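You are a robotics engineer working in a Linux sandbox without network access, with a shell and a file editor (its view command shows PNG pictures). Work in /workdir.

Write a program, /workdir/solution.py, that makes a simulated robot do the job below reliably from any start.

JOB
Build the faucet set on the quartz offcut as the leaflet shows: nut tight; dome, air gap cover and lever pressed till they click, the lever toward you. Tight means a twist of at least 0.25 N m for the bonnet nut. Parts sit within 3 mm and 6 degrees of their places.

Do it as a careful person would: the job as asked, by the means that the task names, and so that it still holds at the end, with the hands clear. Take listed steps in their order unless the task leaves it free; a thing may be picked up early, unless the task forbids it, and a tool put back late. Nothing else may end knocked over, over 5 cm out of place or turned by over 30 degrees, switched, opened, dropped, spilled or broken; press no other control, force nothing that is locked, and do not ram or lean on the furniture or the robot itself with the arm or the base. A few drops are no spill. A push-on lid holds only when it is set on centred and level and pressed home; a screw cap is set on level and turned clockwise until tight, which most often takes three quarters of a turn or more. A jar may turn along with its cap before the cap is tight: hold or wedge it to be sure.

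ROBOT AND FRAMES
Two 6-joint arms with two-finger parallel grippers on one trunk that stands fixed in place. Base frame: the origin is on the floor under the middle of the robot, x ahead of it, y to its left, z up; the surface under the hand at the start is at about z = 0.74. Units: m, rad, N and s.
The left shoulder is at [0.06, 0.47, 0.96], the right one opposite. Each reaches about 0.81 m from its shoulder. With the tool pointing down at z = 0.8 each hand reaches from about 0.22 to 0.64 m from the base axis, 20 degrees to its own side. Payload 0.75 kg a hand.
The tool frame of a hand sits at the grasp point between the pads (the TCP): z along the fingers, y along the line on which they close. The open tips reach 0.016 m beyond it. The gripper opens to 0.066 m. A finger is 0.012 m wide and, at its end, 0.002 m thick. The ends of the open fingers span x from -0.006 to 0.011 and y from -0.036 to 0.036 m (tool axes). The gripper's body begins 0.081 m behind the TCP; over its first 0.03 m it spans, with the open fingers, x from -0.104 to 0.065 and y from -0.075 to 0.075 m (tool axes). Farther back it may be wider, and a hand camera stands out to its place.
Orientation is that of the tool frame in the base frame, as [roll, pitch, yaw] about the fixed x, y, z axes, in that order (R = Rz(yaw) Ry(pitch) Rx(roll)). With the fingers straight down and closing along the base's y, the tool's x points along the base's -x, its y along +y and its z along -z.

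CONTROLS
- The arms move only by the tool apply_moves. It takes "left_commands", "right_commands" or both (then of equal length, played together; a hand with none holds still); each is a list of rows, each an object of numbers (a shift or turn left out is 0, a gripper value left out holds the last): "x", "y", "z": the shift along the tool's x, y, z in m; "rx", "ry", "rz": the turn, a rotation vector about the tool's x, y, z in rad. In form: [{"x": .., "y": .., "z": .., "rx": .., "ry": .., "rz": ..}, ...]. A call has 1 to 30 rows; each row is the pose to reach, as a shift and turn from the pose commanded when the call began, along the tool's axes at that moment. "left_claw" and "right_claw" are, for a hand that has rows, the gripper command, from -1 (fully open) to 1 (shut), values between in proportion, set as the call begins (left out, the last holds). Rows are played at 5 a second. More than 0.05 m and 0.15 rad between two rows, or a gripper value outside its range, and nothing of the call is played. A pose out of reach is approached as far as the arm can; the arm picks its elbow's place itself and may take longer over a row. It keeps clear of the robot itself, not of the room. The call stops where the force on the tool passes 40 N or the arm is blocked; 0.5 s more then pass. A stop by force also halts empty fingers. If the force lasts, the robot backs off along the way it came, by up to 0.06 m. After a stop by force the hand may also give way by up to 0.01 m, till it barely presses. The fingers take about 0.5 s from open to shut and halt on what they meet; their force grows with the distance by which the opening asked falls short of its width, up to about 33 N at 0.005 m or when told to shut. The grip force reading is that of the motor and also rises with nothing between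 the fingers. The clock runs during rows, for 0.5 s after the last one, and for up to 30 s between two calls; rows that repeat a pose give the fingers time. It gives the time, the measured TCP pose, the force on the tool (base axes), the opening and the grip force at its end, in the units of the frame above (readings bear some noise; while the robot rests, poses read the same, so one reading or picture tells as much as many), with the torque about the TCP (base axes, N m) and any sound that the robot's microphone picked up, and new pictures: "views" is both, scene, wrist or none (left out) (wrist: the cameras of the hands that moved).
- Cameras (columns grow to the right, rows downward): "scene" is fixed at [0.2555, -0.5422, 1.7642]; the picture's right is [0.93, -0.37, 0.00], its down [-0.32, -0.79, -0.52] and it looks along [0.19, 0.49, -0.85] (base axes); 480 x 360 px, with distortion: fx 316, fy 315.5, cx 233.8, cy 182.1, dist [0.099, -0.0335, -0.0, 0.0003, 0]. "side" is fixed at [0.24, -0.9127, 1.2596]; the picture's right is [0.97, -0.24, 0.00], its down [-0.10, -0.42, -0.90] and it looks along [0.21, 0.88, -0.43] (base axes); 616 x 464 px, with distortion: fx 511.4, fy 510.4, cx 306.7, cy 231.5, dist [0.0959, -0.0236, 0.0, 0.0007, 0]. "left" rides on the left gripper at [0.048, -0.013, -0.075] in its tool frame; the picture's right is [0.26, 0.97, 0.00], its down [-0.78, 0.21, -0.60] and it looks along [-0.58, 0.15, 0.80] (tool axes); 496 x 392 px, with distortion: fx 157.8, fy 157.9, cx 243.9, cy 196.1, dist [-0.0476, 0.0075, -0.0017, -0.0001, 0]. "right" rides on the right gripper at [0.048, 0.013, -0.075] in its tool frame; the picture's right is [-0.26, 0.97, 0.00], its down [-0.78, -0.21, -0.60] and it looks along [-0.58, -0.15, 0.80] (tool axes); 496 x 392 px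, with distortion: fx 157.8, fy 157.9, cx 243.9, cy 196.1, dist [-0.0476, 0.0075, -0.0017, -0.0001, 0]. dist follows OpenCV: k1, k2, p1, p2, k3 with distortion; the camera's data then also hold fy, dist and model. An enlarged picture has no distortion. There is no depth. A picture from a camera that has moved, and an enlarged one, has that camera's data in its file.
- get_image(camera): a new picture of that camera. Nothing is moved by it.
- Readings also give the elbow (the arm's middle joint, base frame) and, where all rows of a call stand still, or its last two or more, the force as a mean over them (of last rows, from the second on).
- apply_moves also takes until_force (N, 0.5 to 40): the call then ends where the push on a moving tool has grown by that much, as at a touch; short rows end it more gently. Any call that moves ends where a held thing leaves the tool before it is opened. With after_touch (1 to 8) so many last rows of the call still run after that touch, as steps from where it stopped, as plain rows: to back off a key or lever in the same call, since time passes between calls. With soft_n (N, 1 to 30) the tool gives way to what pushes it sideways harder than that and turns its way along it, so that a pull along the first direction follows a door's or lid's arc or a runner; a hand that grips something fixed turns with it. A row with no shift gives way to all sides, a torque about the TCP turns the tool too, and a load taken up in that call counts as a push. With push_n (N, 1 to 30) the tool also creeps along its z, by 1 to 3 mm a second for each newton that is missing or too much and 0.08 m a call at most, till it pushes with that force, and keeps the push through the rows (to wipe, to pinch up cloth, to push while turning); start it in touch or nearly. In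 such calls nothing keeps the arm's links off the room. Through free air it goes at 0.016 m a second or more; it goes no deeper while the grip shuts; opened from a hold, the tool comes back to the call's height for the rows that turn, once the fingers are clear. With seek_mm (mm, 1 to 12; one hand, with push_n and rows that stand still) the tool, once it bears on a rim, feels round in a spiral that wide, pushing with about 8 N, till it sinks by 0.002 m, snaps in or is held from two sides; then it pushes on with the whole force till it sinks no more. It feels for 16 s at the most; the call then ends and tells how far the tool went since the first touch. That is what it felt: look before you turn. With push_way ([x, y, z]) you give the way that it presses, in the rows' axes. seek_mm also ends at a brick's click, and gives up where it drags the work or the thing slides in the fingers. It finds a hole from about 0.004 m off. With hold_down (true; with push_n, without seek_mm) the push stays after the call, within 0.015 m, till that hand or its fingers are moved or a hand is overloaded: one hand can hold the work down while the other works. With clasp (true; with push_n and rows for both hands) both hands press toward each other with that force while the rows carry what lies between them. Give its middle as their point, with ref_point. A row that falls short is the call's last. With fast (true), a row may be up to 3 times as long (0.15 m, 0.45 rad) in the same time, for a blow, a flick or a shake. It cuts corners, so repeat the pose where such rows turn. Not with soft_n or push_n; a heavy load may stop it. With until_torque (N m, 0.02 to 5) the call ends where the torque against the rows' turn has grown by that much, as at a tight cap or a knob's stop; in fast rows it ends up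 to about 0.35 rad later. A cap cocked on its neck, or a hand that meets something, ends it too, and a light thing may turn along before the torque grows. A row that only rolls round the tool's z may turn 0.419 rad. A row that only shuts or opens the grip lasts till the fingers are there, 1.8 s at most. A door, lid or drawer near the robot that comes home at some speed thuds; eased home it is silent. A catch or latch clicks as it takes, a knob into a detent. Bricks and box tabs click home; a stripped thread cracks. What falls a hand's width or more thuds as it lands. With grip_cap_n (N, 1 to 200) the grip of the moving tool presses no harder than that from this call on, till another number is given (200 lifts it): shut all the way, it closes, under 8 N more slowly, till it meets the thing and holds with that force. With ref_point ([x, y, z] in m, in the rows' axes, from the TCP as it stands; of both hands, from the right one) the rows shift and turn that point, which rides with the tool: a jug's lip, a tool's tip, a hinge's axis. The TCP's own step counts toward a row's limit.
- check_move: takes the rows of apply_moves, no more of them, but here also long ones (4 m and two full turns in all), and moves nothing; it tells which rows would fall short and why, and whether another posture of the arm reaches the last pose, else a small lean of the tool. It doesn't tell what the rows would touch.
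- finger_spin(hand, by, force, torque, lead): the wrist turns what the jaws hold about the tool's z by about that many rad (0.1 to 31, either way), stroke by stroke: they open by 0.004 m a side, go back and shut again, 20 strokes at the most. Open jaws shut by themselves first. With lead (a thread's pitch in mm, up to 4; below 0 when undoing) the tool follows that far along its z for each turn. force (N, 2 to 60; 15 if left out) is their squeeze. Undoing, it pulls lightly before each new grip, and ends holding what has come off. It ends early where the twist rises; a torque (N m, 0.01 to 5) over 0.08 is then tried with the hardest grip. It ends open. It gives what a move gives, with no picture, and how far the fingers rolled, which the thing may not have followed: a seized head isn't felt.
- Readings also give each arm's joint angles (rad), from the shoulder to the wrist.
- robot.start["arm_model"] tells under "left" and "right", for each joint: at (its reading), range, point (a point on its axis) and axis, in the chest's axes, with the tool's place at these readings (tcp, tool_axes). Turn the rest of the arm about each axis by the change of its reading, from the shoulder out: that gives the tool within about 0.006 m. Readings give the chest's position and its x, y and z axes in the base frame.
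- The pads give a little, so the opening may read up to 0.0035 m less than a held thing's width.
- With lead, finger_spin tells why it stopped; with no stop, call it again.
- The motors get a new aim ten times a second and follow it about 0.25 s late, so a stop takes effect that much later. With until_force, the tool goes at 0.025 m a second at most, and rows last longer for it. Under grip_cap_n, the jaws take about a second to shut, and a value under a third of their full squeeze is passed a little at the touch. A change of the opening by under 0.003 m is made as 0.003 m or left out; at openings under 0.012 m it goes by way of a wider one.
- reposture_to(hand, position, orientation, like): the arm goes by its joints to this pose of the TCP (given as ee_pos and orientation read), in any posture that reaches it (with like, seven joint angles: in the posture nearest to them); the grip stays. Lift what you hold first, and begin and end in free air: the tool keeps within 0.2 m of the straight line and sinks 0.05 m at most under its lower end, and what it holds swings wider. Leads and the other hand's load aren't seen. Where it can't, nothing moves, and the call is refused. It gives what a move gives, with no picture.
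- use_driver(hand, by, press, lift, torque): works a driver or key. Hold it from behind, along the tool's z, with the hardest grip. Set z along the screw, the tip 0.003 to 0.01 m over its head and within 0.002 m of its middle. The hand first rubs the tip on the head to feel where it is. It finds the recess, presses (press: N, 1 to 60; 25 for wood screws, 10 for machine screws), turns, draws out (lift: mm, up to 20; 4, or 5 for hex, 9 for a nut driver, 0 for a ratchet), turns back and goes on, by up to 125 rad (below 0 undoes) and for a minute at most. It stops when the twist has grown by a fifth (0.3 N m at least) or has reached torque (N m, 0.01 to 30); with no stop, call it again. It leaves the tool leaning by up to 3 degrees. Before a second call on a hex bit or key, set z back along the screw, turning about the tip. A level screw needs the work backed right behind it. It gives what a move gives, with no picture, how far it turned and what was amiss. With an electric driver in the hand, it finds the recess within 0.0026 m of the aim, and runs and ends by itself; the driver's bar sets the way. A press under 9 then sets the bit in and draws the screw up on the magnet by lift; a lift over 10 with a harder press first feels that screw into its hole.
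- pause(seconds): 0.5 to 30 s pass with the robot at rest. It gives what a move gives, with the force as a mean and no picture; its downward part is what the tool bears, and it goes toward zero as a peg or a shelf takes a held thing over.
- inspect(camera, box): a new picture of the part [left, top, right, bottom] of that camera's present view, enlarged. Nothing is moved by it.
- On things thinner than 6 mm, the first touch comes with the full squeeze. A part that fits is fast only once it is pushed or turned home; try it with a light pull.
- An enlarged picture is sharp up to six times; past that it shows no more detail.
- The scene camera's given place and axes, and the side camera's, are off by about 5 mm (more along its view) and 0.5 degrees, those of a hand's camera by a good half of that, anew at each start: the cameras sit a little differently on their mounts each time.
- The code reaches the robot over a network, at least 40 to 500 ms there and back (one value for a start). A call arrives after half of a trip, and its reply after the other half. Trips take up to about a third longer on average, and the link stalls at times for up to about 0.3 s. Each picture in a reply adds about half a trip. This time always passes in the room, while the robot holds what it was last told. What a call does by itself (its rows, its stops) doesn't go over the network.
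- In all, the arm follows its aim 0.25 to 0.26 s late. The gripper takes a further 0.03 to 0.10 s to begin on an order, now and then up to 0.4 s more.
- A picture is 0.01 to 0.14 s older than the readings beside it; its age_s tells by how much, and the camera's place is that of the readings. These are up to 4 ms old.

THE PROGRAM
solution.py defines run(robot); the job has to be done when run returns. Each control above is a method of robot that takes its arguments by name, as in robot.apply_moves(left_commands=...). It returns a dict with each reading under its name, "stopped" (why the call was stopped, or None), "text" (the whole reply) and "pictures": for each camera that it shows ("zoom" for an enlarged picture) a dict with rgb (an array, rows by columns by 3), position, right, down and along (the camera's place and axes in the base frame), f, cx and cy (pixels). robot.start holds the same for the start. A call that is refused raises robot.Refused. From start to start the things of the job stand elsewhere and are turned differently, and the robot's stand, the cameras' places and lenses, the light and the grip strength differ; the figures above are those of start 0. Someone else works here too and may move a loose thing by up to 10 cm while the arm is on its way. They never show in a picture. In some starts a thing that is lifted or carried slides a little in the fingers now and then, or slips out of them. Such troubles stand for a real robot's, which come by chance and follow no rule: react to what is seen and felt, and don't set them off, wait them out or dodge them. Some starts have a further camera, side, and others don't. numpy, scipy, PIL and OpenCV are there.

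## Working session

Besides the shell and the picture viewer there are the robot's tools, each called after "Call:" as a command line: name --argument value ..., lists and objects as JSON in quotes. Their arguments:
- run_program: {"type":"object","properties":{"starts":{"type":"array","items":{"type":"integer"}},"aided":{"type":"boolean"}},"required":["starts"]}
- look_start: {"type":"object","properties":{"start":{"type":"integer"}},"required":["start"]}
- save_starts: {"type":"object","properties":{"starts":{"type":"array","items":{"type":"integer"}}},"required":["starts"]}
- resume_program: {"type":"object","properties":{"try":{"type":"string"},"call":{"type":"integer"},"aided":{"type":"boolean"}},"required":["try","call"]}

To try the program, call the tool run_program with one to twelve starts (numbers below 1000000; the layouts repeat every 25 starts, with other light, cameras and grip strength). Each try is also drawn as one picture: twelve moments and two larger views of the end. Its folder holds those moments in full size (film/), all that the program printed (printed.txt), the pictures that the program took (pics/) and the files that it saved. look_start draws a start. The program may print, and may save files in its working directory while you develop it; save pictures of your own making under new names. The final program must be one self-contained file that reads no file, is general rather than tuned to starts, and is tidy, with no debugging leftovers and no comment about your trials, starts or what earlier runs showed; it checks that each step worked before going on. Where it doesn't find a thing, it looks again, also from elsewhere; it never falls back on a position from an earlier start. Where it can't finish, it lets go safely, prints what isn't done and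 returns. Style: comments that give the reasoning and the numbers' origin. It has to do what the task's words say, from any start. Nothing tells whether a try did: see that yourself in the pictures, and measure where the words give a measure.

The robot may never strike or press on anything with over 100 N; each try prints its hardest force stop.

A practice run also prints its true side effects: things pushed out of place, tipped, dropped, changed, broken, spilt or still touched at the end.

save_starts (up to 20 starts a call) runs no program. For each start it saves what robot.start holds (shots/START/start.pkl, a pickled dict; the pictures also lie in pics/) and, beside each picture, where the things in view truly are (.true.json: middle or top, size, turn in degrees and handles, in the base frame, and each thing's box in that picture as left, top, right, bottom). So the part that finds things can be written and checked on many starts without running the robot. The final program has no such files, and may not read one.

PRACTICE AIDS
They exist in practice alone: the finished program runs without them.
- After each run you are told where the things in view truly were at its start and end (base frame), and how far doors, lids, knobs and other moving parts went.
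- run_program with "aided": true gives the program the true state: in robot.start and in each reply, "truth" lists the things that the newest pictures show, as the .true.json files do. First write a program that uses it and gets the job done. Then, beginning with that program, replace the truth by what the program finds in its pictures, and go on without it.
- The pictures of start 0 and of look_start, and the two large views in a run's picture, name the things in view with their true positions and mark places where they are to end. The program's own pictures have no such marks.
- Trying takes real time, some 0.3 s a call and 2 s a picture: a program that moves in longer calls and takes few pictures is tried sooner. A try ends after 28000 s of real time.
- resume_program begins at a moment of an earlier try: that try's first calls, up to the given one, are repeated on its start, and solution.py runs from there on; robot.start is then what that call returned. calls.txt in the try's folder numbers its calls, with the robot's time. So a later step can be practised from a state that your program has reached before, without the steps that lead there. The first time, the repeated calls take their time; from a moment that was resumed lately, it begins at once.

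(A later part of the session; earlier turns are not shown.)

```bash
cd /workdir; cat src/d_vision.py src/f_search.py
```

```text
# ----------------------------------------------------------------------------
# Pictures, and fitting a solid's edges to them
# ----------------------------------------------------------------------------

SLOPE_UNIT = np.float32(1e-4)      # slopes of brightness are kept as 16-bit multiples of this


def sample(image, pixels):
    """The image's values at pixels (..., 2), interpolated."""
    flat = pixels.reshape(-1, 2).astype(np.float32)
    padded = np.vstack([flat, np.zeros((-len(flat) % 512 or 512, 2), np.float32)]).reshape(-1, 512, 2)
    values = cv2.remap(image, padded, None, cv2.INTER_LINEAR, borderMode=cv2.BORDER_REPLICATE)
    return values.reshape(-1, *image.shape[2:])[:len(flat)].reshape(pixels.shape[:-1] + image.shape[2:])


def ramp(x, low, high):
    return np.clip((x - low) / (high - low), 0, 1)


def mirrors_wood(normals, rays):
    """Where chrome shows the table or the furniture; elsewhere it shows the grey room."""
    return rays[..., 2] - 2 * np.sum(rays * normals, -1) * normals[..., 2] < 0.35


class Camera:
    """An undistorted camera. Its pose has x to the right, y down and z along
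    the view; `scene` lists what may hide other things."""

    def __init__(self, T, f, centre, size):
        self.T, self.f, self.centre, self.size, self.scene = T, f, np.array(centre), np.array(size), []

    @property
    def eye(self):
        return self.T[:3, 3]

    def project(self, points):
        local = (points - self.eye) @ self.T[:3, :3]
        return self.centre + self.f * local[..., :2] / np.maximum(local[..., 2:], 1e-4)

    def rays(self, pixels):
        flat = (pixels - self.centre) / self.f
        return np.concatenate([flat, np.ones_like(flat[..., :1])], -1) @ self.T[:3, :3].T

    def at_height(self, pixels, z):
        """The points at the height z that show at these pixels."""
        rays = self.rays(pixels)
        return self.eye + rays * ((z - self.eye[2]) / np.minimum(rays[..., 2], -0.05))[..., None]

    def inside(self, pixels, border=2):
        return np.all((pixels > border) & (pixels < self.size - 1 - border), -1)

    def seen(self, shape, T, points, outward):
        # Lifted off their own surface, so that this can't hide them.
        lifted = points + 0.2 * MM * outward + 0.5 * MM * unit(self.eye - points)
        return unhidden(self.eye, lifted, [(shape, T)] + self.scene)

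    def contour(self, shape, T, limit=500):
        """The shape's visible edges: points, pixels, unit normals in the
        picture (outward on the outline), weights and rows in shape.edges."""
        E = shape.edges
        to_eye = (self.eye - T[:3, 3]) @ T[:3, :3] - E[:, :3]
        front_a, front_b = (np.einsum("ij,ij->i", to_eye, E[:, k:k + 3]) > 0 for k in (6, 9))
        weight = np.where(front_a != front_b, np.maximum(E[:, 12], 0.7), E[:, 12] * front_a)
        rows = np.flatnonzero(weight > 0)
        rows = rows[self.inside(self.project(apply(T, E[rows, :3])))]
        rows = rows[::1 + len(rows) // (2 * limit)]
        outward = unit(E[rows, 6:9] + E[rows, 9:12]) @ T[:3, :3].T
        points = apply(T, E[rows, :3])
        clear = self.seen(shape, T, points, outward)
        rows, points, outward = rows[clear], points[clear], outward[clear]
        pixels = self.project(points)
        along = unit(self.project(points + 1e-4 * E[rows, 3:6] @ T[:3, :3].T) - pixels)
        normals = along[:, ::-1] * [1, -1]
        flipped = np.einsum("ij,ij->i", normals, self.project(points + 1e-4 * outward) - pixels) < 0
        return points, pixels, np.where(flipped[:, None], -normals, normals), weight[rows], rows

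    def surface(self, shape, T):
        """The visible rows of shape.skin, placed at T, and the area that each shows the camera."""
        skin = transformed(shape.skin, T)
        facing = np.einsum("ij,ij->i", unit(self.eye - skin[:, :3]), skin[:, 3:6])
        rows = np.flatnonzero((facing > 0.15) & self.inside(self.project(skin[:, :3])))
        rows = rows[self.seen(shape, T, skin[rows, :3], skin[rows, 3:6])]
        return rows, skin[rows], facing[rows] * skin[rows, 6]


class Picture(Camera):
    """An enlarged (hence undistorted) picture."""

    def __init__(self, data):
        axes = Rotation.from_matrix(np.column_stack([data["right"], data["down"], data["along"]])).as_matrix()
        super().__init__(pose(data["position"], axes), data["f"], (data["cx"], data["cy"]), data["rgb"].shape[1::-1])
        self.rgb = data["rgb"]
        # Ratios make contrast independent of the exposure. Shadows change only
        # the first of the three tones, so the two colour tones count for more.
        smooth = cv2.GaussianBlur(data["rgb"].astype(np.float32), (0, 0), 1.1) + 12
        mix = np.float32([[1 / 3, 1 / 3, 1 / 3], [1, 0, -1], [-0.5, 1, -0.5]])
        level = cv2.GaussianBlur(smooth, (0, 0), 5)
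        self.slopes = [np.int16(cv2.Sobel(smooth, cv2.CV_32F, i, 1 - i, scale=1 / 8) / level @ mix.T * [1, 1.5, 1.5] / SLOPE_UNIT)
                       for i in (1, 0)]
        # Colours are taken relative to the wood, which cancels the camera's cast.
        # From there grey lies at -0.28 in warmth, brass at 0.55 and blue at -1.1.
        tones = np.log(smooth) @ mix.T
        wood = tones[(tones[..., 0] > 4) & (tones[..., 1] > 0.14) & (tones[..., 1] < 0.6)]
        light, warm, green = np.moveaxis(tones - np.float32(np.median(wood, 0) if len(wood) > 2000 else [0, 0.3, 0.06]), -1, 0)
        grey = ramp(-warm, 0.08, 0.2) * ramp(warm, -0.7, -0.5) * ramp(np.abs(green + 0.04), 0.14, 0.08)
        # White plastic is brighter than the wood beside it, in the same shade; chrome only where it glints.
        wooden = ramp(np.abs(warm), 0.15, 0.08) + 1e-3
        white = grey * ramp(light - cv2.blur(light * wooden, (31, 31)) / cv2.blur(wooden, (31, 31)), 0, 0.15)
        self.colours = np.array([grey - 0.3 * white, 0.4 * grey + 0.6 * white,
                                 ramp(warm, 0.22, 0.36) * ramp(green, 0.05, 0.1),
                                 ramp(-warm, 0.5, 0.7) * ramp(green, -0.26, -0.18),
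                                 ramp(-green, 0.15, 0.3) * ramp(warm, -0.35, -0.1), ramp(-light, 0.6, 1)], np.float16)
        self.free = np.ones(light.shape, bool)

    @cached_property
    def layers(self):
        """For edges square to each of 8 directions, how much more of one each pixel shows than those round it."""
        dx, dy = (slope * SLOPE_UNIT for slope in self.slopes)
        slopes = [norm(dx * np.cos(a) + dy * np.sin(a)) for a in np.arange(8, dtype=np.float32) * np.pi / 8]
        strengths = [np.maximum(across - slopes[k - 4], 0) / (across + 0.02) for k, across in enumerate(slopes)]
        layers = np.array([cv2.GaussianBlur(s, (0, 0), 1.3) - cv2.blur(s, (25, 25)) for s in strengths], np.float16)
        return np.pad(layers[:, 1:-1, 1:-1], ((0, 0), (1, 1), (1, 1)))

    def claim(self, scene):
        """Sets aside the pixels that known things cover, so that nothing else is seen in them."""
        coarse = np.stack(np.meshgrid(*(np.arange(0.5, n, 2) for n in self.size)), -1)
        free = unhidden(self.eye, self.eye + 2 * self.rays(coarse.reshape(-1, 2)), scene).reshape(coarse.shape[:2])
        self.free &= cv2.resize(cv2.erode(free.astype(np.uint8), None), tuple(self.size.tolist())) > 0
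        self.colours *= self.free

    def colouring(self, shape, T):
        """The visible area of each colour, and how much of it shows that colour."""
        rows, skin, facing = self.surface(shape, T)
        facing[shape.chrome[rows] & mirrors_wood(skin[:, 3:6], unit(skin[:, :3] - self.eye))] = 0
        u, v = self.project(skin[:, :3]).round().astype(int).T
        found = self.colours[shape.colours[rows], v, u]
        return np.array([np.bincount(shape.colours[rows], weights, DARK + 1) for weights in (facing, facing * found)], float)

    def edges_across(self, pixels, normals, reach):
        """Along each normal, the offsets of the edges that run square to it,
        and their strengths from 0 to 1."""
        offsets = np.arange(-reach - 1, reach + 2)
        at = pixels[:, None] + offsets[:, None] * normals[:, None]
        dx, dy = (sample(slope, at) * SLOPE_UNIT for slope in self.slopes)
        nx, ny = normals[:, 0, None, None], normals[:, 1, None, None]
        across, along = norm(dx * nx + dy * ny), norm(dy * nx - dx * ny)
        before, here, after = across[:, :-2], across[:, 1:-1], across[:, 2:]
        peak = (here >= before) & (here > after) & self.inside(at[:, 1:-1], 1)
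        # Grain gives about 0.005 a pixel, chrome's side against the board 0.02.
        square = np.maximum(here - 2 * along[:, 1:-1], 0)
        strength = peak * square / (here + 0.02)
        fraction = 0.5 * (before - after) / np.minimum(before - 2 * here + after, -1e-9)
        keep = np.argsort(-strength, 1)[:, :6]
        return (np.take_along_axis(offsets[1:-1] + np.clip(fraction, -0.5, 0.5), keep, 1),
                np.take_along_axis(strength, keep, 1))

    def motion(self, points, normals, pivot):
        """Pixels along the normals for a small shift and turn about the pivot."""
        local = (points - self.eye) @ self.T[:3, :3]
        g = np.column_stack([normals, -np.einsum("ij,ij->i", normals, local[:, :2]) / local[:, 2]])
        g = (g * self.f / local[:, 2:]) @ self.T[:3, :3].T
        return np.hstack([g, np.cross(points - pivot, g)])

    def support(self, shape, T, width=1.5):
        """How much of the shape's contour lies on edges (0 to 1), and how many
        samples of it are in sight."""
        _, pixels, normals, weight, _ = self.contour(shape, T)
        if len(pixels) < 8:
            return 0.0, len(pixels)
        offsets, strength = self.edges_across(pixels, normals, int(3 * width))
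        found = (strength * np.exp(-0.5 * (offsets / width) ** 2)).max(1)
        return float(found @ weight / weight.sum()), len(pixels)

    def evidence(self, shape, T, shifts):
        """How much speaks for the shape being at T, moved by each of the shifts:
        about 1 for every 80 pixels of contour that lie on a plain edge."""
        points, pixels, normals, weight, _ = self.contour(shape, T, 120)
        # An edge counts once, however many rims of a part seen edge-on crowd onto it.
        apart = pixels[:, None] - pixels
        nearness = (apart ** 2).sum(-1) / 8 ** 2 + (apart * normals).sum(-1) ** 2 / 2 ** 2
        weight = weight / (np.exp(-0.5 * nearness) * (normals @ normals.T) ** 2).sum(1)
        local, shifts = (np.float32(x @ self.T[:3, :3]).T for x in (points - self.eye, shifts))
        x, y, z = local[:, None] + shifts[..., None]
        # What leaves the picture meets its rim, where the layers are empty.
        u, v = (np.clip(w / z * np.float32(self.f) + np.float32(middle + 0.5), 0, size - 1).astype(np.int32)
                for w, middle, size in zip((x, y), self.centre, self.size))
        return self.layers[np.round(bearing(normals) / np.pi * 8).astype(int) % 8, v, u] @ weight

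    def align(self, shape, T, reach):
        """T, shifted across the view by up to so many pixels to put its contour on edges."""
        _, pixels, normals, weight, _ = self.contour(shape, T, 150)
        if not len(pixels):
            return T
        shifts = np.mgrid[-reach:reach + 1:2, -reach:reach + 1:2].reshape(2, -1).T
        at = pixels + shifts[:, None]
        dx, dy = (sample(cv2.GaussianBlur(slope, (0, 0), 1.5), at) * SLOPE_UNIT for slope in self.slopes)
        nx, ny = normals[:, :1], normals[:, 1:]
        across, along = norm(dx * nx + dy * ny), norm(dy * nx - dx * ny)
        best = shifts[np.argmax(((across - along) / (across + along + 0.015) * self.inside(at)) @ weight)]
        return moved(T, self.T[:3, :2] @ best * ((apply(T, shape.middle) - self.eye) @ self.T[:3, 2]) / self.f)


def doubt(shift, turn):
    """Information matrix for standard deviations (a number or one an axis)."""
    return np.diag(1 / np.r_[np.broadcast_to(shift, 3), np.broadcast_to(turn, 3)] ** 2)


def doubt_about(frame, T, shift, turn):
    """Like doubt, for the pose T, but with shifts and turns taken in another frame."""
    lever = np.eye(6)
    lever[:3, 3:] = np.cross(np.eye(3), frame[:3, 3] - T[:3, 3]).T
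    lever = np.kron(np.eye(2), frame[:3, :3].T) @ lever
    return lever.T @ doubt(shift, turn) @ lever


def fit(pictures, shape, T, prior, widths=(8, 4, 2, 1.2), expected=None):
    """Moves the pose T till the shape's contours lie on the pictures' edges.

    Each contour point is drawn to the edges near it, within a width (pixels)
    that shrinks round by round; the prior ties the pose to the expected one.
    Returns the pose and its information matrix.
    """
    expected = T if expected is None else expected
    information = prior
    for width in widths:
        parts = []
        for picture in pictures:
            points, pixels, normals, weight, _ = picture.contour(shape, T)
            if len(points):
                # Neighbouring samples share their errors: a picture counts as 60 of them.
                parts.append((picture.motion(points, normals, T[:3, 3]), weight * min(1, 60 / weight.sum()),
                              *picture.edges_across(pixels, normals, int(2.5 * width) + 2)))
        if not parts:
            break
        J, weight, offsets, strength = (np.concatenate(column) for column in zip(*parts))
        away, step = difference(T, expected), np.zeros(6)
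        for w in np.linspace(width, max(0.55 * width, 1.0), 6):
            pull = strength ** 2 * np.exp(-0.5 * ((offsets - (J @ step)[:, None]) / w) ** 2)
            total = pull.sum(1)
            trust = weight * total / (total + 0.12) / (0.5 * w) ** 2
            information = prior + J.T @ (trust[:, None] * J)
            step = np.linalg.solve(information, J.T @ (trust * (pull * offsets).sum(1) / (total + 1e-9)) - prior @ away)
        T = moved(T, step[:3], step[3:])
    return T, information


def fanned(unit_turn, reach, count):
    """Turns either way as far as the reach: fine below the unit, ever coarser beyond."""
    return unit_turn * np.sinh(np.linspace(-1, 1, count) * np.arcsinh(reach / unit_turn))


def hunt(pictures, shape, expected, prior, poses, reaches, axes=np.eye(3), loyalty=0.5):
    """The pose that pictures bear out best, and the evidence for it.

    Each of the poses is tried with all shifts up to the reaches along the
    axes, and the best few tries are fitted. Straying from the expected pose
    costs only a logarithm, times the loyalty: things are mostly where they
    were, but what has slipped may have gone far.
    """
    def square(deviations):
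        return np.sum(deviations @ prior * deviations, -1)

    def evidence(poses, shifts):
        return np.array([sum(picture.evidence(shape, T, shifts) for picture in pictures) for T in poses])

    rates = np.vstack([picture.motion(*picture.contour(shape, expected)[:3:2], 0)[:, :3] @ axes for picture in pictures])
    if not len(rates):
        return expected, 0.0
    # From one shift to the next the contour moves by 2 pixels.
    counts = 1 + 2 * np.ceil(np.sqrt((rates ** 2).mean(0)) * reaches / 2).astype(int)
    shifts = np.stack(np.meshgrid(*map(np.linspace, -np.array(reaches), reaches, counts)), -1).reshape(-1, 3) @ axes.T
    deviations = np.array([difference(T, expected) for T in poses])[:, None] + np.pad(shifts, ((0, 0), (0, 3)))
    scores = evidence(poses, shifts) - loyalty * np.log1p(square(deviations))
    fits = [fit(pictures, shape, expected, prior, (10, 6, 4, 2, 1.2))[0]]
    for _ in range(4):
        i, j = np.unravel_index(scores.argmax(), scores.shape)
        scores[square(deviations - deviations[i, j]) < 3 ** 2] = -np.inf
        fits.append(fit(pictures, shape, moved(poses[i], shifts[j]), prior, (3, 2, 1.2))[0])
    found = evidence(fits, np.zeros((1, 3)))[:, 0]
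    best = np.argmax(found - loyalty * np.log1p(square(np.array([difference(T, expected) for T in fits]))))
    return fits[best], found[best]


# ----------------------------------------------------------------------------
# Finding parts: every way a part can rest is tried at every pixel of its
# colour, and the best tries are fitted and weighed against each other
# ----------------------------------------------------------------------------

Find = namedtuple("Find", "shape T views like evidence")
SAMPLES = 40
# Directions spread evenly over the sphere, some 16 degrees apart.
HEIGHTS = np.linspace(-1, 1, 162)
DIRECTIONS = spin(Z, 2.39996 * np.arange(162))[..., 0] * np.sqrt(1 - HEIGHTS ** 2)[:, None] + HEIGHTS[:, None] * Z


@lru_cache(maxsize=None)
def template(shape, direction):
    """Even samples of what shows from one of DIRECTIONS: of the edges (place,
    direction) and of the skin (place, normal, colour, whether it is chrome)."""
    def drawn(weights):
        return np.searchsorted(np.cumsum(weights), (np.arange(SAMPLES) + 0.5) / SAMPLES * weights.sum())

    way = DIRECTIONS[direction]
    camera = Camera(pose(shape.middle + 0.35 * way, rot(swing(Z, -way))), 1, (10, 10), (20, 20))
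    *_, weights, edges = camera.contour(shape, IDENTITY, 150)
    skin, _, facing = camera.surface(shape, IDENTITY)
    skin = skin[drawn(facing)]
    return np.column_stack([shape.edges[edges[drawn(weights)], :6], shape.skin[skin, :6], shape.colours[skin],
                            shape.chrome[skin]]).astype(np.float32)


@lru_cache(maxsize=None)
def stances(shape):
    """The turns in which a shape may rest, a few mm apart at its ends."""
    leaning = [rot(t * DEG * unit([-66, 0, 74])) for t in range(-60, 61, 30)]
    turns, step = {
        # On its stands or on the socket and the nozzle, either of which may be off the board; or on its side.
        SPOUT: ([rot(-t * DEG * Y) for t in (0, 14, 20)] + [rot(t * DEG * X) for t in (90, -90)], 3),
        LEVER: ([rot(t * DEG * X) for t in (0, 90, -90, 180)], 5),
        # Upright in its holder, on either side, or propped on the ends of its tube and nozzle.
        PUMP: ([np.eye(3)] + [rot(t * DEG * X) for t in (95, -95, 116, -116)] + [rot(-45 * DEG * Y) @ R for R in leaning], 7.5),
        CARTRIDGE: ([np.eye(3), rot(90 * DEG * Y)], 10),
        COVER: ([np.eye(3), rot(90 * DEG * Y)], 10),
    }.get(shape, ([np.eye(3), rot(21 * DEG * Y)], 30))      # flat, or across the board's edge
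    R = np.concatenate([spin(Z, np.arange(0, 360, step) * DEG) @ turn for turn in turns])
    if shape not in (SPOUT, LEVER, PUMP):
        R = R[np.unique(R[..., 2].round(3) + 0.0, axis=0, return_index=True)[1]]
    return R, (R[:, 2] @ shape.hull.T).min(1)


def dropped(shape, T):
    """T raised or lowered till the shape just touches the board or the table."""
    points = apply(T, shape.hull)
    return raised(T, (floor(points) - points[:, 2]).max())


def scan(picture, shapes, tile=40, margin=280):
    """Likely poses of the shapes in one picture: (score, shape, pose, picture, pixel)."""
    # Layers for the templates to be laid on: edges in 8 directions, the colours, and an empty one.
    layers = np.pad(np.vstack([picture.layers * picture.free, picture.colours]), ((0, 1), (margin, margin), (margin, margin)))
    strides = np.array([1, layers.shape[2], layers[0].size])
    stride = int(np.clip(2.6 * MM * picture.f / (picture.eye[2] - BOARD_TOP * MM), 2, 6))
    found = []
    for shape in shapes:
        R, lowest = stances(shape)
        colour, each = np.bincount(shape.colours).argmax(), np.arange(len(R))
        spots = np.argwhere(picture.colours[colour, ::stride, ::stride].T > 0.6) * stride
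        spots = spots[np.all(np.abs(picture.at_height(spots, BOARD_TOP * MM)[:, :2] - [0.02, 0]) < [0.36, 0.62], 1)]
        for corner in np.unique(spots // tile, axis=0):
            # Within a tile the view changes too little to matter.
            pixels = spots[np.all(spots // tile == corner, 1)]
            if len(pixels) < 4:
                continue
            middle = pixels.mean(0)
            ray = unit(picture.rays(middle))
            table = np.array([template(shape, k) for k in (-ray @ R @ DIRECTIONS.T).argmax(1)])
            edges, along, skin, normals = (table[..., k:k + 3] @ R.swapaxes(1, 2) for k in (0, 3, 6, 9))
            shown = ~((table[..., 13] > 0) & mirrors_wood(normals, ray))
            # The sample that is laid on the pixel: one of the right colour that faces the camera.
            anchors = skin[each, (shown * (table[..., 12] == colour) * (1 - normals @ ray + normals[..., 2])).argmax(1)]
            heights = anchors[:, 2] - lowest + floor(picture.at_height(middle, -0.04))
            origins = (picture.at_height(middle, heights) - anchors)[:, None]
            at = picture.project(origins + edges)
            turn = bearing(picture.project(origins + edges + 1e-3 * along) - at) / np.pi * 8 + 4
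            layer = np.hstack([turn.round() % 8, np.where(shown, 8 + table[..., 12], len(layers) - 1)])
            at = np.clip(np.hstack([at, picture.project(origins + skin)]) - middle, -margin, margin - 1)
            index = (np.dstack([at.round(), layer]) @ strides).astype(int)
            weights = np.repeat(np.column_stack([np.full(len(R), 2.5 / SAMPLES), 1 / (shown.sum(1) + 3)]), SAMPLES, 1)
            scores = np.array([(layers.take(index + k) * weights).sum(1) for k in (pixels + margin) @ strides[:2]]).T
            for k in np.argsort(-scores.max(1))[:4]:
                pixel = pixels[scores[k].argmax()]
                T = dropped(shape, pose(picture.at_height(pixel, heights[k]) - anchors[k], R[k]))
                T = pose(picture.at_height(pixel, T[2, 3] + anchors[k, 2]) - anchors[k], R[k])
                found.append((scores[k].max(), shape, T, picture, pixel))
    return found


def likeness(pictures, shape, T):
    """How well pictures bear out a pose, edges and colours counting for 1 each.
    A mere corner of a part in view isn't believed."""
    support, count = np.array([picture.support(shape, T) for picture in pictures]).T
    area, agreed = sum(picture.colouring(shape, T).sum(1) for picture in pictures)
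    return support @ count / (count.sum() + 20) + agreed / (area + 30 * MM * MM)


def alike(shape, A, B):
    """Whether two poses are about the same."""
    axes = [0, 2] if shape in (SPOUT, LEVER, PUMP) else [2]
    return norm(apply(A, shape.middle) - apply(B, shape.middle)) < 12 * MM and norm((A - B)[:3, axes].T).max() < 0.3


def rested(shape, T):
    """T set exactly upright or level where a flat top leaves it no other way
    to be, and how far the pose may then be doubted."""
    points = apply(T, shape.hull)
    levels = floor(points[points[:, 2] < points[:, 2].min() + 6 * MM])
    tilt = np.arccos(np.clip(T[2, 2], -1, 1))
    exact = np.round(tilt / (np.pi / 2)) * np.pi / 2
    middle = apply(T, shape.middle)
    for place in RING_PEGS * MM:
        if shape in RINGS and tilt < 25 * DEG and norm((middle - place)[:2]) < 8 * MM:
            return pose(np.r_[middle[:2], place[2]]), doubt([0.003, 0.003, 0.0007], 0.015)
    if shape in (SPOUT, PUMP) or np.ptp(levels) > 0 or abs(tilt - exact) > 14 * DEG or (shape is LEVER and exact):
        return T, doubt_about(pose(middle), T, [0.005, 0.005, 0.003], [0.06, 0.06, 0.1])
    T = orbit(T, middle, (exact - tilt) * unit(np.cross(Z, T[:3, 2])))
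    bare = levels[0] - 12 * MM < points[:, 2].min() < levels[0] + 12 * MM and norm((STANDS.cloud - middle)[:, :2]).min() > 0.015
    T = dropped(shape, T) if bare else T
    turns = [0.015, 0.015, 0.1] if exact != np.pi / 2 else [0.015, 0.1, 0.1]
    frame = pose(middle, spin(Z, bearing(T[:3, 2]) + np.pi / 2))
    return T, doubt_about(frame, T, [0.005, 0.005, 0.001 if bare else 0.003], turns)


def key_shown(pictures, T):
    """How much of the cartridge's red key is in sight at the pose T, and how much of that is red (mm^2)."""
    return sum(picture.colouring(CARTRIDGE, T)[:, RED] for picture in pictures) / MM ** 2


def keyed(pictures, T):
    """The cartridge's pose T, turned about its axis to match the red key and the square stem."""
    def merit(turn):
        U = T @ pose(R=spin(Z, turn))
        support = sum(picture.support(CARTRIDGE, U)[0] for picture in pictures)
        return key_shown(pictures, U) @ [-1, 2.5] + 100 * support - 0.1 * abs(turn)

    return T @ pose(R=spin(Z, max(np.arange(-180, 180, 10) * DEG, key=merit)))


def recognise(pictures, shapes, guesses=()):
    """Yields (shape, pose) for those of the shapes that are found. The surest
    goes first, and claims its pixels from the rest."""
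    def judged(shape, T, views):
        return Find(shape, T, views, likeness(views, shape, T), sum(p.evidence(shape, T, np.zeros((1, 3)))[0] for p in views))

    def outdone(f):
        # A bit of a part, or of a larger one, may well look very much like the part.
        return any(g.shape is f.shape or norm(apply(f.T, f.shape.middle) - apply(g.T, g.shape.middle)) < g.shape.radius
                   for g in fitted if g.evidence > 1.8 * abs(f.evidence))

    shapes, tried, fitted = list(shapes), [], []
    guesses = list(guesses) + [(ring, pose(place * MM)) for ring in RINGS for place in RING_PEGS] + [(LEVER, pose(LEVER_PEG * MM))]
    tries = sorted((t for picture in pictures for t in scan(picture, set(shapes))), key=lambda t: -t[0])
    tries = [(9, shape, T, None, (0, 0)) for shape, T in guesses] + tries
    while shapes:
        for score, shape, T, picture, (u, v) in tries:
            middle = pose(apply(T, shape.middle))
            views = [p for p in pictures if p.inside(p.project(middle[:3, 3]), -2 * p.f * shape.radius)]
            if (score > 0.6 and shape in shapes and views and (picture is None or picture.free[v, u])
                    and sum(f.shape is shape for f in fitted) < 6 + 2 * (shape in RINGS)
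                    and not any(other is shape and alike(shape, T, U) for other, U in tried)):
                prior = doubt_about(middle, T, [0.01, 0.01, 0.005], [0.15, 0.15, 0.2])
                U = fit([picture], shape, T, prior, (4, 2.5, 1.5))[0] if picture else T
                U = fit(views, shape, U, prior, (6, 4, 2), T)[0]
                U = fit(views, shape, *rested(shape, U), (3, 2, 1.2))[0]
                tried += [(shape, T), (shape, U)]
                fitted.append(judged(shape, U, views))
        # Right fits have a likeness of 0.85 to 1.6, and nearly all wrong ones less than 0.8.
        fitted = [f for f in fitted if f.like > 0.8]
        if not fitted:
            return
        shape, T, views, like, evidence = max((f for f in fitted if not outdone(f)), key=lambda f: f.like + 0.15 * np.log(max(f.evidence, 1)))
        if shape is CARTRIDGE:
            T = fit(views, shape, *rested(shape, keyed(views, T)), (3, 2, 1.2))[0]
        note("   found", shape=SHAPES[id(shape)], like=like, ev=evidence, next=[round(f.like, 2) for f in fitted if f.shape is shape and not alike(shape, T, f.T)], T=np.r_[apply(T, shape.middle) * 1000, np.arccos(T[2, 2]) / DEG, bearing(T[:3, 0]) / DEG])
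        yield shape, T
        shapes.remove(shape)
        for picture in views:
            picture.claim([(shape, T)])
            picture.scene.append((shape, T))
        fitted = [judged(*f[:3]) if norm((f.T - T)[:3, 3]) < 0.25 else f for f in fitted
                  if f.shape in shapes and not alike(shape, T, f.T)]


def leaflet_place(pictures):
    """The leaflet's pose: where along the board its lower part shows no wood."""
    sheet = np.array([(190 + 0.56 * h, y, h - 67) for h in (10, 30, 50, 70) for y in range(-208, 209, 4)]) * MM
    shifts = np.arange(-300, 301, 2)[:, None] * MM * Y
    score = -norm(shifts)
    for picture in pictures:
        pixels = picture.project(sheet + shifts[:, None])
        u, v = np.moveaxis(np.clip(pixels, 0, picture.size - 1).astype(int), -1, 0)
        score = score + ((picture.colours[GREY, v, u] - 0.4) * (picture.free[v, u] & picture.inside(pixels))).sum(1)
    return pose(shifts[score.argmax()])
```

```bash
cd /workdir; cat dev.py x/dbg.py x/full.py mk.py both.sh t3.py; nproc; free -g; df -h /workdir | tail -1; ls runs | tail -30
```

```text
import glob,pickle,sys,time,json
for _f in sorted(glob.glob('/workdir/src/*.py')):
    exec(compile(open(_f).read(),_f,'exec'))
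from mont import mont
SHAPES = {id(v): k for k, v in list(globals().items()) if isinstance(v, Shape)}
VERB=[0]
def note(tag,picture=None,items=(),**v):
    if VERB[0]: print(tag,v)
np.set_printoptions(precision=3,suppress=True,linewidth=200)
def draw(pic,items,scale=2,text='',im=None,crop=None):
    im=cv2.resize(cv2.cvtColor(pic.rgb,cv2.COLOR_RGB2BGR),None,fx=scale,fy=scale,interpolation=cv2.INTER_CUBIC)
    cols=[(0,0,255),(0,255,0),(255,0,255),(255,255,0),(0,160,255),(255,0,0)]
    for k,(sh,T) in enumerate(items):
        _,px,nr,w,_=pic.contour(sh,T,limit=3000)
        for u in (px+0.5)*scale-0.5: cv2.circle(im,(int(u[0]*8),int(u[1]*8)),6,cols[k%6],-1,cv2.LINE_AA,3)
    if text: cv2.putText(im,text,(3,14),0,0.5,(0,255,255),1)
    return im
def load(run):
    L=pickle.load(open(f'/workdir/runs/{run}/log.pkl','rb')); out=[]
    for d in L:
        p=Picture(d); p.d=d; out.append(p)
    return out
def grid(pic,O,U,V,ur,vr,ppm=8,text=''):
    """picture resampled on the plane O+uU+vV (mm), with a grid"""
    u=np.arange(ur[0],ur[1],1/ppm); v=np.arange(vr[1],vr[0],-1/ppm)
    P=O+MM*(u[None,:,None]*U+v[:,None,None]*V)
    im=cv2.remap(cv2.cvtColor(pic.rgb,cv2.COLOR_RGB2BGR),pic.project(P).astype(np.float32),None,cv2.INTER_CUBIC); o=im.copy()
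    for a in range(int(np.ceil(ur[0]/5))*5,int(ur[1]),5):
        x=int(round((a-ur[0])*ppm)); cv2.line(o,(x,0),(x,im.shape[0]),(0,0,255) if a%10==0 else (255,128,0),1)
    for a in range(int(np.ceil(vr[0]/5))*5,int(vr[1]),5):
        y=int(round((vr[1]-a)*ppm)); cv2.line(o,(0,y),(im.shape[1],y),(0,0,255) if a%10==0 else (255,128,0),1)
    im=cv2.addWeighted(im,0.7,o,0.3,0)
    for a in range(int(np.ceil(ur[0]/10))*10,int(ur[1]),10): cv2.putText(im,str(a),(int((a-ur[0])*ppm)+1,im.shape[0]-3),0,0.35,(0,255,255),1)
    for a in range(int(np.ceil(vr[0]/10))*10,int(vr[1]),10): cv2.putText(im,str(a),(1,int((vr[1]-a)*ppm)-1),0,0.35,(0,255,255),1)
    cv2.putText(im,text,(30,12),0,0.45,(0,255,255),1)
    return im
from scipy.spatial import cKDTree
def coarse(pic,sh,T,reach=30,step=2):
    """shift across the view that puts the contour on edges"""
    _,px,nr,w,_=pic.contour(sh,T,limit=150)
    g=np.mgrid[-reach:reach+1:step,-reach:reach+1:step].reshape(2,-1).T
    dx=cv2.GaussianBlur(pic.dx,(0,0),1.5); dy=cv2.GaussianBlur(pic.dy,(0,0),1.5)
    at=px[None]+g[:,None]; a=sample(dx,at); b=sample(dy,at)
    nx,ny=nr[None,:,0,None],nr[None,:,1,None]
    ac=norm(a*nx+b*ny); al=norm(b*nx-a*ny)
    s=((ac-al)/(ac+al+0.015)*pic.inside(at))@w
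    d=g[s.argmax()]; c=apply(T,sh.middle); z=(c-pic.eye)@pic.T[:3,2]
    return moved(T,pic.T[:3,:2]@d*z/pic.f)
def shapefit(build,P,free,obs,widths=(4,3,2,1.5,1.2),sig=1.0):
    """obs: list of [pic,T,prior,T0]"""
    P=dict(P)
    for width in widths:
        sh=build(P); pert=[]
        for k in free:
            Q=dict(P); Q[k]+=0.002; s2=build(Q)
            i=cKDTree(np.c_[s2.edges[:,:3],1e-3*(s2.edges[:,6:9]+s2.edges[:,9:12])]).query(np.c_[sh.edges[:,:3],1e-3*(sh.edges[:,6:9]+sh.edges[:,9:12])])[1]
            d=(s2.edges[i,:3]-sh.edges[:,:3])/0.002; d[norm(d)>0.01]=0; pert.append(d)
        n=len(obs); m=len(free); rowsJ=[];W=[];O=[];S=[]
        H0=np.zeros((6*n+m,)*2); g0=np.zeros(6*n+m)
        for a,(pic,T,prior,T0) in enumerate(obs):
            pts,px,nr,w,rows=pic.contour(sh,T,limit=1000)
            J=np.zeros((len(pts),6*n+m)); Jp=pic.motion(pts,nr,T[:3,3]); J[:,6*a:6*a+6]=Jp
            for b,d in enumerate(pert): J[:,6*n+b]=np.sum(Jp[:,:3]*(d[rows]@T[:3,:3].T),1)
            o,s=pic.edges_across(px,nr,int(2.5*width)+2); rowsJ.append(J);W.append(w*min(1,150/w.sum()));O.append(o);S.append(s)
            H0[6*a:6*a+6,6*a:6*a+6]=prior; g0[6*a:6*a+6]=prior@difference(T,T0)
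        H0[6*n:,6*n:]=np.eye(m)/sig**2
        J,W,O,S=map(np.concatenate,(rowsJ,W,O,S)); st=np.zeros(6*n+m)
        for w in np.linspace(width,max(1,0.6*width),6):
            pull=S**2*np.exp(-0.5*((O-(J@st)[:,None])/w)**2); tot=pull.sum(1); tr=W*tot/(tot+0.12)/(0.5*w)**2
            H=H0+J.T@(tr[:,None]*J); st=np.linalg.solve(H,J.T@(tr*(pull*O).sum(1)/(tot+1e-9))-g0)
        for a,o in enumerate(obs): o[1]=moved(o[1],st[6*a:6*a+3],st[6*a+3:6*a+6])
        for b,k in enumerate(free): P[k]+=st[6*n+b]
    sd=np.sqrt(np.diag(np.linalg.inv(H))[6*n:])
    print(' '.join(f'{k}={P[k]:.2f}({s:.2f})' for k,s in zip(free,sd)))
    return P
def hough(obs,at,rr,zr,ppm=8,text='',occl=None):
    r=np.arange(rr[0],rr[1],1/ppm*2)+1e-3; z=np.arange(zr[1],zr[0],-1/ppm*2); acc=np.zeros((len(z),len(r)))
    t=np.arange(48)*2*np.pi/48; c=np.c_[np.cos(t),np.sin(t),0*t]; tg=np.c_[-np.sin(t),np.cos(t),0*t]
    for o in obs:
        pic,T=o[:2]
        P=(np.array(at)+r[None,:,None,None]*c+z[:,None,None,None]*Z)*MM
        u=pic.project(apply(T,P)); d=unit(pic.project(apply(T,P+1e-4*tg))-u)
        a=sample(pic.dx,u); b=sample(pic.dy,u); nx,ny=d[...,1,None],-d[...,0,None]
        ac=norm(a*nx+b*ny); al=norm(b*nx-a*ny); s=np.maximum(ac-2*al,0)/(ac+0.04)*pic.inside(u)
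        acc+=s.mean(-1)*min(1,pic.f/norm(apply(T,np.array(at)*MM)-pic.eye)/3000)
    from scipy.ndimage import maximum_filter
    pk=np.argwhere((acc==maximum_filter(acc,5))&(acc>0.45*acc.max())); pk=sorted(pk,key=lambda i:-acc[tuple(i)])[:14]
    print(text,' '.join(f'({r[j]:.1f},{z[i]:.1f}:{acc[i,j]/acc.max():.2f})' for i,j in pk))
    im=cv2.resize((acc/acc.max()*255).astype(np.uint8),None,fx=2,fy=2); im=cv2.applyColorMap(im,cv2.COLORMAP_INFERNO)
    for a in range(int(np.ceil(rr[0]/5))*5,int(rr[1]),5): cv2.putText(im,'|'+str(a),(int((a-rr[0])*ppm)-1,im.shape[0]-3),0,0.35,(0,255,0),1)
    for a in range(int(np.ceil(zr[0]/5))*5,int(zr[1]),5): cv2.putText(im,'_'+str(a),(1,int((zr[1]-a)*ppm)-1),0,0.35,(0,255,0),1)
    return im
def side_grid(pic,T,at,ur,vr,ppm=8,text='',axis=Z):
    """plane through the axis, facing the camera; v is true height for points in that plane"""
    O=apply(T,np.array(at)*MM); V=T[:3,:3]@axis; U=unit(np.cross(V,pic.eye-O))
    return grid(pic,O,U,V,ur,vr,ppm,text+f' el={90-angle_between(V,pic.eye-O)/DEG:.0f}')
def readT(p):
    r=p.d['read']; cam=p.d['cam']; return pose(r[cam+'_ee_pos'],Rotation.from_euler('xyz',r[cam+'_orientation']).as_matrix())
def pack(ims,out,W=1900):
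    rows=[[]]
    for i in ims:
        if sum(j.shape[1]+4 for j in rows[-1])+i.shape[1]>W: rows.append([])
        rows[-1].append(i)
    H=sum(max(i.shape[0] for i in r)+4 for r in rows); o=np.zeros((H,max(sum(j.shape[1]+4 for j in r) for r in rows),3),np.uint8); y=0
    for r in rows:
        x=0
        for i in r: o[y:y+i.shape[0],x:x+i.shape[1]]=i; x+=i.shape[1]+4
        y+=max(i.shape[0] for i in r)+4
    cv2.imwrite(out,o)
class FakeRobot:
    def __init__(s,n): s.start=pickle.load(open(f'/workdir/shots/{n}/start.pkl','rb'))
def things(n):
    T={}
    for f in glob.glob(f'/workdir/shots/{n}/pics/*.true.json'):
        for t in json.load(open(f))['things']: T[(t['name'],tuple(t['centre']))]=t
    return list(T.values())
def truthpose(part,t,S):
    """pose in the slab frame of an upright part from a truth entry"""
    R=spin(Z,(t['yaw']+90)*DEG); c=np.array(t['centre'])-S
    return pose(c-R@part.shape.middle,R)
NAMES={'base ring':'base ring','lower bearing ring':'bearing ring','upper bearing ring':'bearing ring','spout':'swivel spout','cartridge':'faucet cartridge','nut':'bonnet nut','dome':'dome cover','lever':'faucet lever','air gap cover':'air gap cover','soap pump':'soap pump'}
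def unpickle(path):
    out=[]
    with open(path,'rb') as f:
        while True:
            try: out.append(pickle.load(f))
            except EOFError: return out
def shp(n): return globals()[n] if isinstance(n,str) else fingers(n[1])
def rdir(run): return sorted(glob.glob(f'/workdir/runs/{run}*'))[0]
def logs(run,idx=None):
    L=unpickle(rdir(run)+'/log.pkl'); out={}
    for k in (range(len(L)) if idx is None else idx):
        d=L[k]; d['rgb']=cv2.imdecode(d['jpg'],1); p=Picture(d); p.q=d['q']; p.tag=d['tag']; p.scene=[(shp(n),T) for n,T in d['scene']]; p.items=[(shp(n),T) for n,T in d['items']]; out[k]=p
    return out
def slab_of(n):
    th=things(n%25); return np.array([t for t in th if t['name']=='quartz offcut'][0]['centre'])-[0,0,.0095]
RUNS=sorted(r.split('/')[-1] for r in glob.glob('/workdir/runs/014_*'))
def runstart(run): return int(run.split('start')[-1])
def truths(run):
    st=pickle.load(open(rdir(run)+'/cp_survey.pkl','rb'))['start']; th=st['truth']; S=slab_of(runstart(run)); out={}
    for name,tn in NAMES.items():
        c=sorted([t for t in th if t['name']==tn],key=lambda t:t['centre'][1]); t=dict(c[-1 if name.startswith('upper') else 0]); t['c']=np.array(t['centre'])-S; out[name]=t
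    return out
import pickle, time, os, resource
np.set_printoptions(precision=1, suppress=True, linewidth=200)
LOG = []
CALLS = [0]
SHAPES = {id(v): k for k, v in list(globals().items()) if isinstance(v, Shape)}
def fmt(v):
    if isinstance(v, (float, np.floating)): return f"{v:.2f}"
    if isinstance(v, tuple): return "(" + " ".join(fmt(x) for x in v) + ")"
    if isinstance(v, list): return "[" + " ".join(fmt(x) for x in v) + "]"
    return str(v)
def note(tag, picture=None, items=(), **values):
    if picture is not None:
        tag = f"#{len(LOG)} " + tag
        def name(sh): return SHAPES.get(id(sh)) or ("fingers", round(sh.solids[0].corners[:, 1].min() * 2000 - 0.4))
        d = dict(tag=tag, jpg=cv2.imencode(".png", picture.rgb)[1], f=picture.f, cx=picture.centre[0], cy=picture.centre[1], position=picture.eye.copy(),
                        right=picture.T[:3, 0].copy(), down=picture.T[:3, 1].copy(), along=picture.T[:3, 2].copy(), q=getattr(picture, "q", None),
                        scene=[(name(sh), T) for sh, T in picture.scene], items=[(name(sh), T) for sh, T in items])
        with open("log.pkl", "ab") as f: pickle.dump(d, f)
        LOG.append(None)
    print(f"[{CALLS[0]}] {tag}", *(f"{k}={fmt(v)}" for k, v in values.items()), file=OUT, flush=True)
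OUT = open("notes.txt", "a")
class Spy:
    def __init__(s, robot): s.robot, s.start, s.Refused, s.last = robot, robot.start, robot.Refused, robot.start
    def __getattr__(s, name):
        def call(**kw):
            t = time.time(); r = getattr(s.robot, name)(**kw); CALLS[0] += 1
            if "clock" in r: s.last = r
            keep = {k: v for k, v in r.items() if k not in ("pictures",)}
            with open("calls.pkl", "ab") as f: pickle.dump((CALLS[0], name, kw, keep, time.time() - t), f)
            if r.get("stopped") or r.get("heard"): note("   ->", stopped=r.get("stopped"), heard=r.get("heard"))
            return r
        return call
def checkpoint(w, name):
    st = dict(arms=[{k: v for k, v in a.__dict__.items() if k not in ("robot", "palm", "reply", "lens")} for a in w.arms],
              parts=[{k: v for k, v in p.__dict__.items() if k in ("T", "mounted", "sure", "fast")} for p in w.parts],
              leaflet=[T for _, T in w.leaflet], calls=CALLS[0])
    if not os.path.exists("start.pkl"): pickle.dump(w.robot.start, open("start.pkl", "wb"))
    pickle.dump(st, open(f"cp_{name}.pkl", "wb"))
    note("CHECKPOINT " + name, clock=w.robot.last["clock"], cpu=time.process_time(), MB=resource.getrusage(0).ru_maxrss // 1000)
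def restore(cls, robot, run, name):
    st = pickle.load(open(f"/workdir/runs/{run}/cp_{name}.pkl", "rb")); spy = Spy(robot); now = robot.start
    spy.start = pickle.load(open(f"/workdir/runs/{run}/start.pkl", "rb")); w = cls(spy)
    for a, d in zip(w.arms, st["arms"]):
        a.__dict__.update(d)
        if a.side + "_ee_pos" in now: a.take(now)
    for p, d in zip(w.parts, st["parts"]): p.__dict__.update(d)
    w.leaflet = [(LEAFLET, T) for T in st["leaflet"]]; CALLS[0] = st["calls"]
    return w
def replay_aims(w, run, upto):
    with open(f"/workdir/runs/{run}/calls.pkl", "rb") as f:
        for _ in range(upto):
            n, name, kw, r, t = pickle.load(f)
            for a in w.arms:
                if name == "reposture_to" and kw["hand"] == a.side:
                    a.aim = inverse(a.root) @ pose(kw["position"], Rotation.from_euler("xyz", kw["orientation"]).as_matrix())
                if name == "apply_moves" and a.side + "_commands" in kw:
                    row = list(kw[a.side + "_commands"][-1].values()); a.aim = a.aim @ pose(row[:3], rot(row[3:])); a.take(r)
                    if r["stopped"]: a.aim = a.read
    CALLS[0] = upto
def truth(w, name):
    return [(np.array(t["centre"]) * 1000, t["yaw"], t["tilt"]) for t in w.robot.last.get("truth", []) if name in t["name"]]
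_run, _mount, _prepare = run, Hands.mount, Hands.prepare
def mount(self, part):
    _mount(self, part); checkpoint(self, f"done{self.parts.index(part)}" + "r" * all(p.mounted for p in self.parts))
def prepare(self):
    _prepare(self); checkpoint(self, "ready")
Hands.mount, Hands.prepare = mount, prepare
def run(robot):
    _run(Spy(robot))
import sys,glob,re
s=''.join(open(f).read() for f in sorted(glob.glob('/workdir/src/*.py')))
if len(sys.argv)==1:
    s=re.sub(r'(?m)^ *(for picture in pictures: )?note\(.*\n','',s)
    assert 'note(' not in s and 'truth(' not in s
for f in sys.argv[1:]: s+='\n\n'+open(f).read()
compile(s,'solution.py','exec')
open('/workdir/solution.py','w').write(s); print(len(s.splitlines()),'lines')
export OMP_NUM_THREADS=1; (timeout 550 python $1 $2 100 101 103 104 106 108 > v/o1.txt 2>&1 &  timeout 550 python $1 $2 109 110 112 113 116 119 > v/o2.txt 2>&1; wait); cat v/o1.txt v/o2.txt
from dev import *
import resource,os
def fake(run):
    st=pickle.load(open(rdir(run)+'/cp_survey.pkl','rb')); r=FakeRobot(0); r.start=st['start']; w=Hands(r)
    for a,d in zip(w.arms,st['arms']): a.__dict__.update(d)
    found=pickle.load(open(rdir(run)+'/found.pkl','rb')); left=list(w.parts)
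    for n,T in found:
        sh=[p.shape for p in w.parts if p.name==n][0]; p=[p for p in left if p.shape is sh][0]; p.T=T; left.remove(p)
    if not os.path.exists(rdir(run)+'/leaf.pkl'):
        L=logs(run); pics=[p for p in L.values() if 'survey' in p.tag]
        for p in pics: p.scene+=[(SLAB,np.eye(4))]; p.claim(p.scene)
        pickle.dump(leaflet_place(pics),open(rdir(run)+'/leaf.pkl','wb'))
    w.leaflet=[(LEAFLET,pickle.load(open(rdir(run)+'/leaf.pkl','rb')))]
    return w
import dev
LEGS=[]
def note(tag,picture=None,items=(),**v):
    if 'plan' in tag: LEGS.append(v['legs'])
dev.note=note
if __name__=='__main__':
  for run in RUNS:
    if str(runstart(run)) not in sys.argv[1:]: continue
    w=fake(run); print(run)
    for p in w.parts:
        t=time.time(); s=''
        try:
          for leg in range(4):
            LEGS.clear(); L=w.plan(p)
            if L is None: raise Trouble('no plan')
            arm,grasp,site,final=L; first=LEGS[-1]
            w.held,w.hold,w.grasp,w.holder=p,inverse(grasp.pose),grasp,arm; arm.q=arm.joints(raised(p.T@grasp.pose,p.lift))
            L=w.plan(p)
            if L is None: raise Trouble('no plan held')
            _,_,site,final=L; w.held=None; p.T=site
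            if leg==0 and (len(first)>1 or first[0][6]+first[0][7]>2.6 or first[0][5]!=0 and p.facing): s+=str(first).replace('np.float64','')
            if final: break
          p.mounted=True
          if p.shape is NUT: p.T=raised(p.T,-0.007); a,g,turn=w.sweep(p,p.handles,-150*DEG); s+=f' sweep {a.side} {turn/DEG:.0f} tilt {np.arccos(-g.pose[2,2])/DEG:.0f}'
          if p.presses: a,g,turn=w.sweep(p,p.presses,0)
          if p.facing=='swivels':
            
            for _ in range(4):
                y=bearing(p.T[:3,0]); a,g,turn=w.sweep(p,p.handles,-y if abs(y)>0.01 else 0.1)
                if abs(y)<0.01: break
                s+=f' swivel {turn/DEG:.0f}'; p.T=p.T@pose(R=spin(Z,turn))
        except Trouble as e: s+=f' TROUBLE {e}'; w.held=None; p.T=p.seat; p.mounted=True
        if s or leg: print(f'  {p.name} legs={leg+1} {time.time()-t:.0f}s',s,flush=True)
    print('  MB',resource.getrusage(0).ru_maxrss//1000)
2
               total        used        free      shared  buff/cache   available
Mem:               3           0           3           0           0           3
Swap:              0           0           0
/dev/vda        252G  5.4G   76G   7% /
014_start119
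015_start125
015_start126
015_start128
015_start129
015_start131
015_start133
015_start134
015_start135
015_start138
015_start141
015_start144
016_start126
017_start2
018_start126
019_start150
019_start151
019_start154
019_start163
020_start178
020_start181
020_start182
020_start183
020_start184
020_start185
020_start186
020_start187
020_start188
020_start191
020_start194
```

```bash
cd /workdir; for n in "base ring" "lower bearing ring" "upper bearing ring" "cartridge"; do echo "== $n"; grep -h "mounted $n" runs/019_*/notes.txt runs/020_*/notes.txt | awk 'NR%2==1' | sed -E 's/.*ev=([-0-9.]+).*T=(.*)/\1 \2/' | cut -c1-60 | head -30; done
```

```text
== base ring
12.44 [ -0.3   0.2  -0.1  -0.4  -0.2 -45. ]
11.49 [ -0.    0.6   0.6   0.7   0.2 -59.7]
14.13 [ 0.4 -0.6  0.  -0.3  0.  58.7]
12.61 [-0.5  0.1  0.2  0.2  0.3 30.2]
13.38 [ -0.4   0.4  -0.2  -0.4   0.6 -74.7]
15.06 [ -0.5  -0.3   0.2  -0.4   0.8 -58.9]
14.36 [ -0.5  -0.4   0.1   0.8   0.4 105.9]
13.55 [-0.5  0.2  0.1  0.   0.1 75. ]
15.15 [ -0.6   0.3   0.4  -0.2   0.3 -44.1]
13.31 [-0.5 -0.1 -0.   0.1  0.1 29.9]
14.98 [  0.1  -0.4   0.2   0.1   0.3 -14.7]
13.05 [ -0.1  -0.3   0.3  -0.2   0.9 -60. ]
13.05 [ 0.4  0.3  0.1 -0.4 -0.3 44.7]
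16.24 [ -0.3   0.3   0.   -0.6   0.4 -43.7]
13.03 [ -0.4   0.3  -0.   -0.5   0.4 -75.2]
== lower bearing ring
9.50 [ -0.3   0.5  10.    0.5   1.  -76.5]
8.72 [   0.9    0.2   10.1    0.6   -1.1 -135.4]
9.59 [ -0.4   0.4  10.7   0.6  -0.1 -59.4]
9.47 [-0.4  0.5 10.4  0.9 -0.5 75.3]
9.75 [ -0.3   0.5  10.3   0.4   0.4 -74.7]
9.05 [ -0.2  -0.2  10.5   0.4   0.2 -74.7]
8.30 [  0.8  -0.1  10.2  -1.5   0.5 105.4]
8.97 [-0.3  0.8 10.6  1.  -0.2 29.3]
9.46 [   0.4   -0.9   10.8    0.3   -2.1 -104.7]
9.65 [ -0.8   0.3  10.4   0.7   1.1 -61.5]
9.62 [-0.1  0.9 11.3  1.6 -1.9 13.9]
9.24 [ 0.1  0.9 10.7  0.9 -2.  76.3]
9.36 [ -0.4   0.4  10.2   1.4  -0.1 104.4]
9.93 [   0.6   -0.1   10.4   -0.    -1.5 -104. ]
9.12 [-0.4  0.3 10.5  0.5 -0.7 30.4]
== upper bearing ring
12.08 [ -0.    0.6  62.5   2.1  -1.4 -75.2]
12.43 [ 0.2  0.3 61.8 -0.7 -2.1 13.7]
11.17 [ -0.1  -0.1  62.9   2.2  -0.7 -59.3]
12.08 [ -0.    0.4  62.4   1.6  -1.8 -74.6]
11.39 [ -0.1  -0.2  62.6   1.9  -1.2 -58.8]
13.51 [ -0.2  -0.1  62.6   1.9  -1.6 -74.3]
11.36 [ 0.3  0.  62.1 -0.9 -1.3 45.5]
12.78 [ 0.1  0.2 62.2 -0.1 -2.2 15.7]
13.15 [ -0.7  -0.6  62.4   0.4  -2.9 -88.3]
11.50 [  0.3  -0.2  62.2  -1.8  -2.1 164.6]
13.23 [ -0.7   0.4  62.9   0.2  -1.9 -58.5]
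13.45 [-0.4 -0.1 62.  -2.2 -1.3 90.3]
11.33 [  0.3  -0.4  62.4   2.3   0.1 -75.4]
13.85 [ -0.4  -0.   62.6   1.2  -1.3 -74.2]
11.94 [ -0.2   0.4  62.5   1.8  -1.7 -74.4]
== cartridge
19.69 [ 0.3 -0.3 51.2  0.4 -0.2  0.4]
18.64 [-0.2 -0.7 51.   0.3 -0.1  0.5]
18.07 [ 0.2 -0.2 51.6  0.2 -0.4 -0.4]
17.92 [ 0.3 -0.4 50.7  0.4 -0.2 -1.3]
18.66 [ 0.2  0.1 51.  -0.1 -0.2  0.3]
17.60 [-0.1  0.9 50.9 -0.1  0.1  0.5]
17.91 [ 0.2 -0.9 52.2  0.1 -0.2 -0. ]
19.08 [-0.3 -0.2 51.4  0.1  0.1  1.4]
18.69 [-0.1 -0.2 51.4  0.   0.2 -0.9]
16.34 [ 0.4  0.1 51.1 -0.3 -0.2 -2.4]
18.61 [ 0.1 -0.6 51.3  0.3  0.  -0.7]
16.64 [ 0.3  0.4 51.2  0.   0.5  4. ]
17.59 [-0.7 -0.3 51.1 -0.1 -0.2 -0.5]
17.48 [ 0.1 -0.5 51.   0.3  0.2  0.8]
16.05 [ 0.5 -0.4 50.8  0.1 -0.2 -1.6]
```

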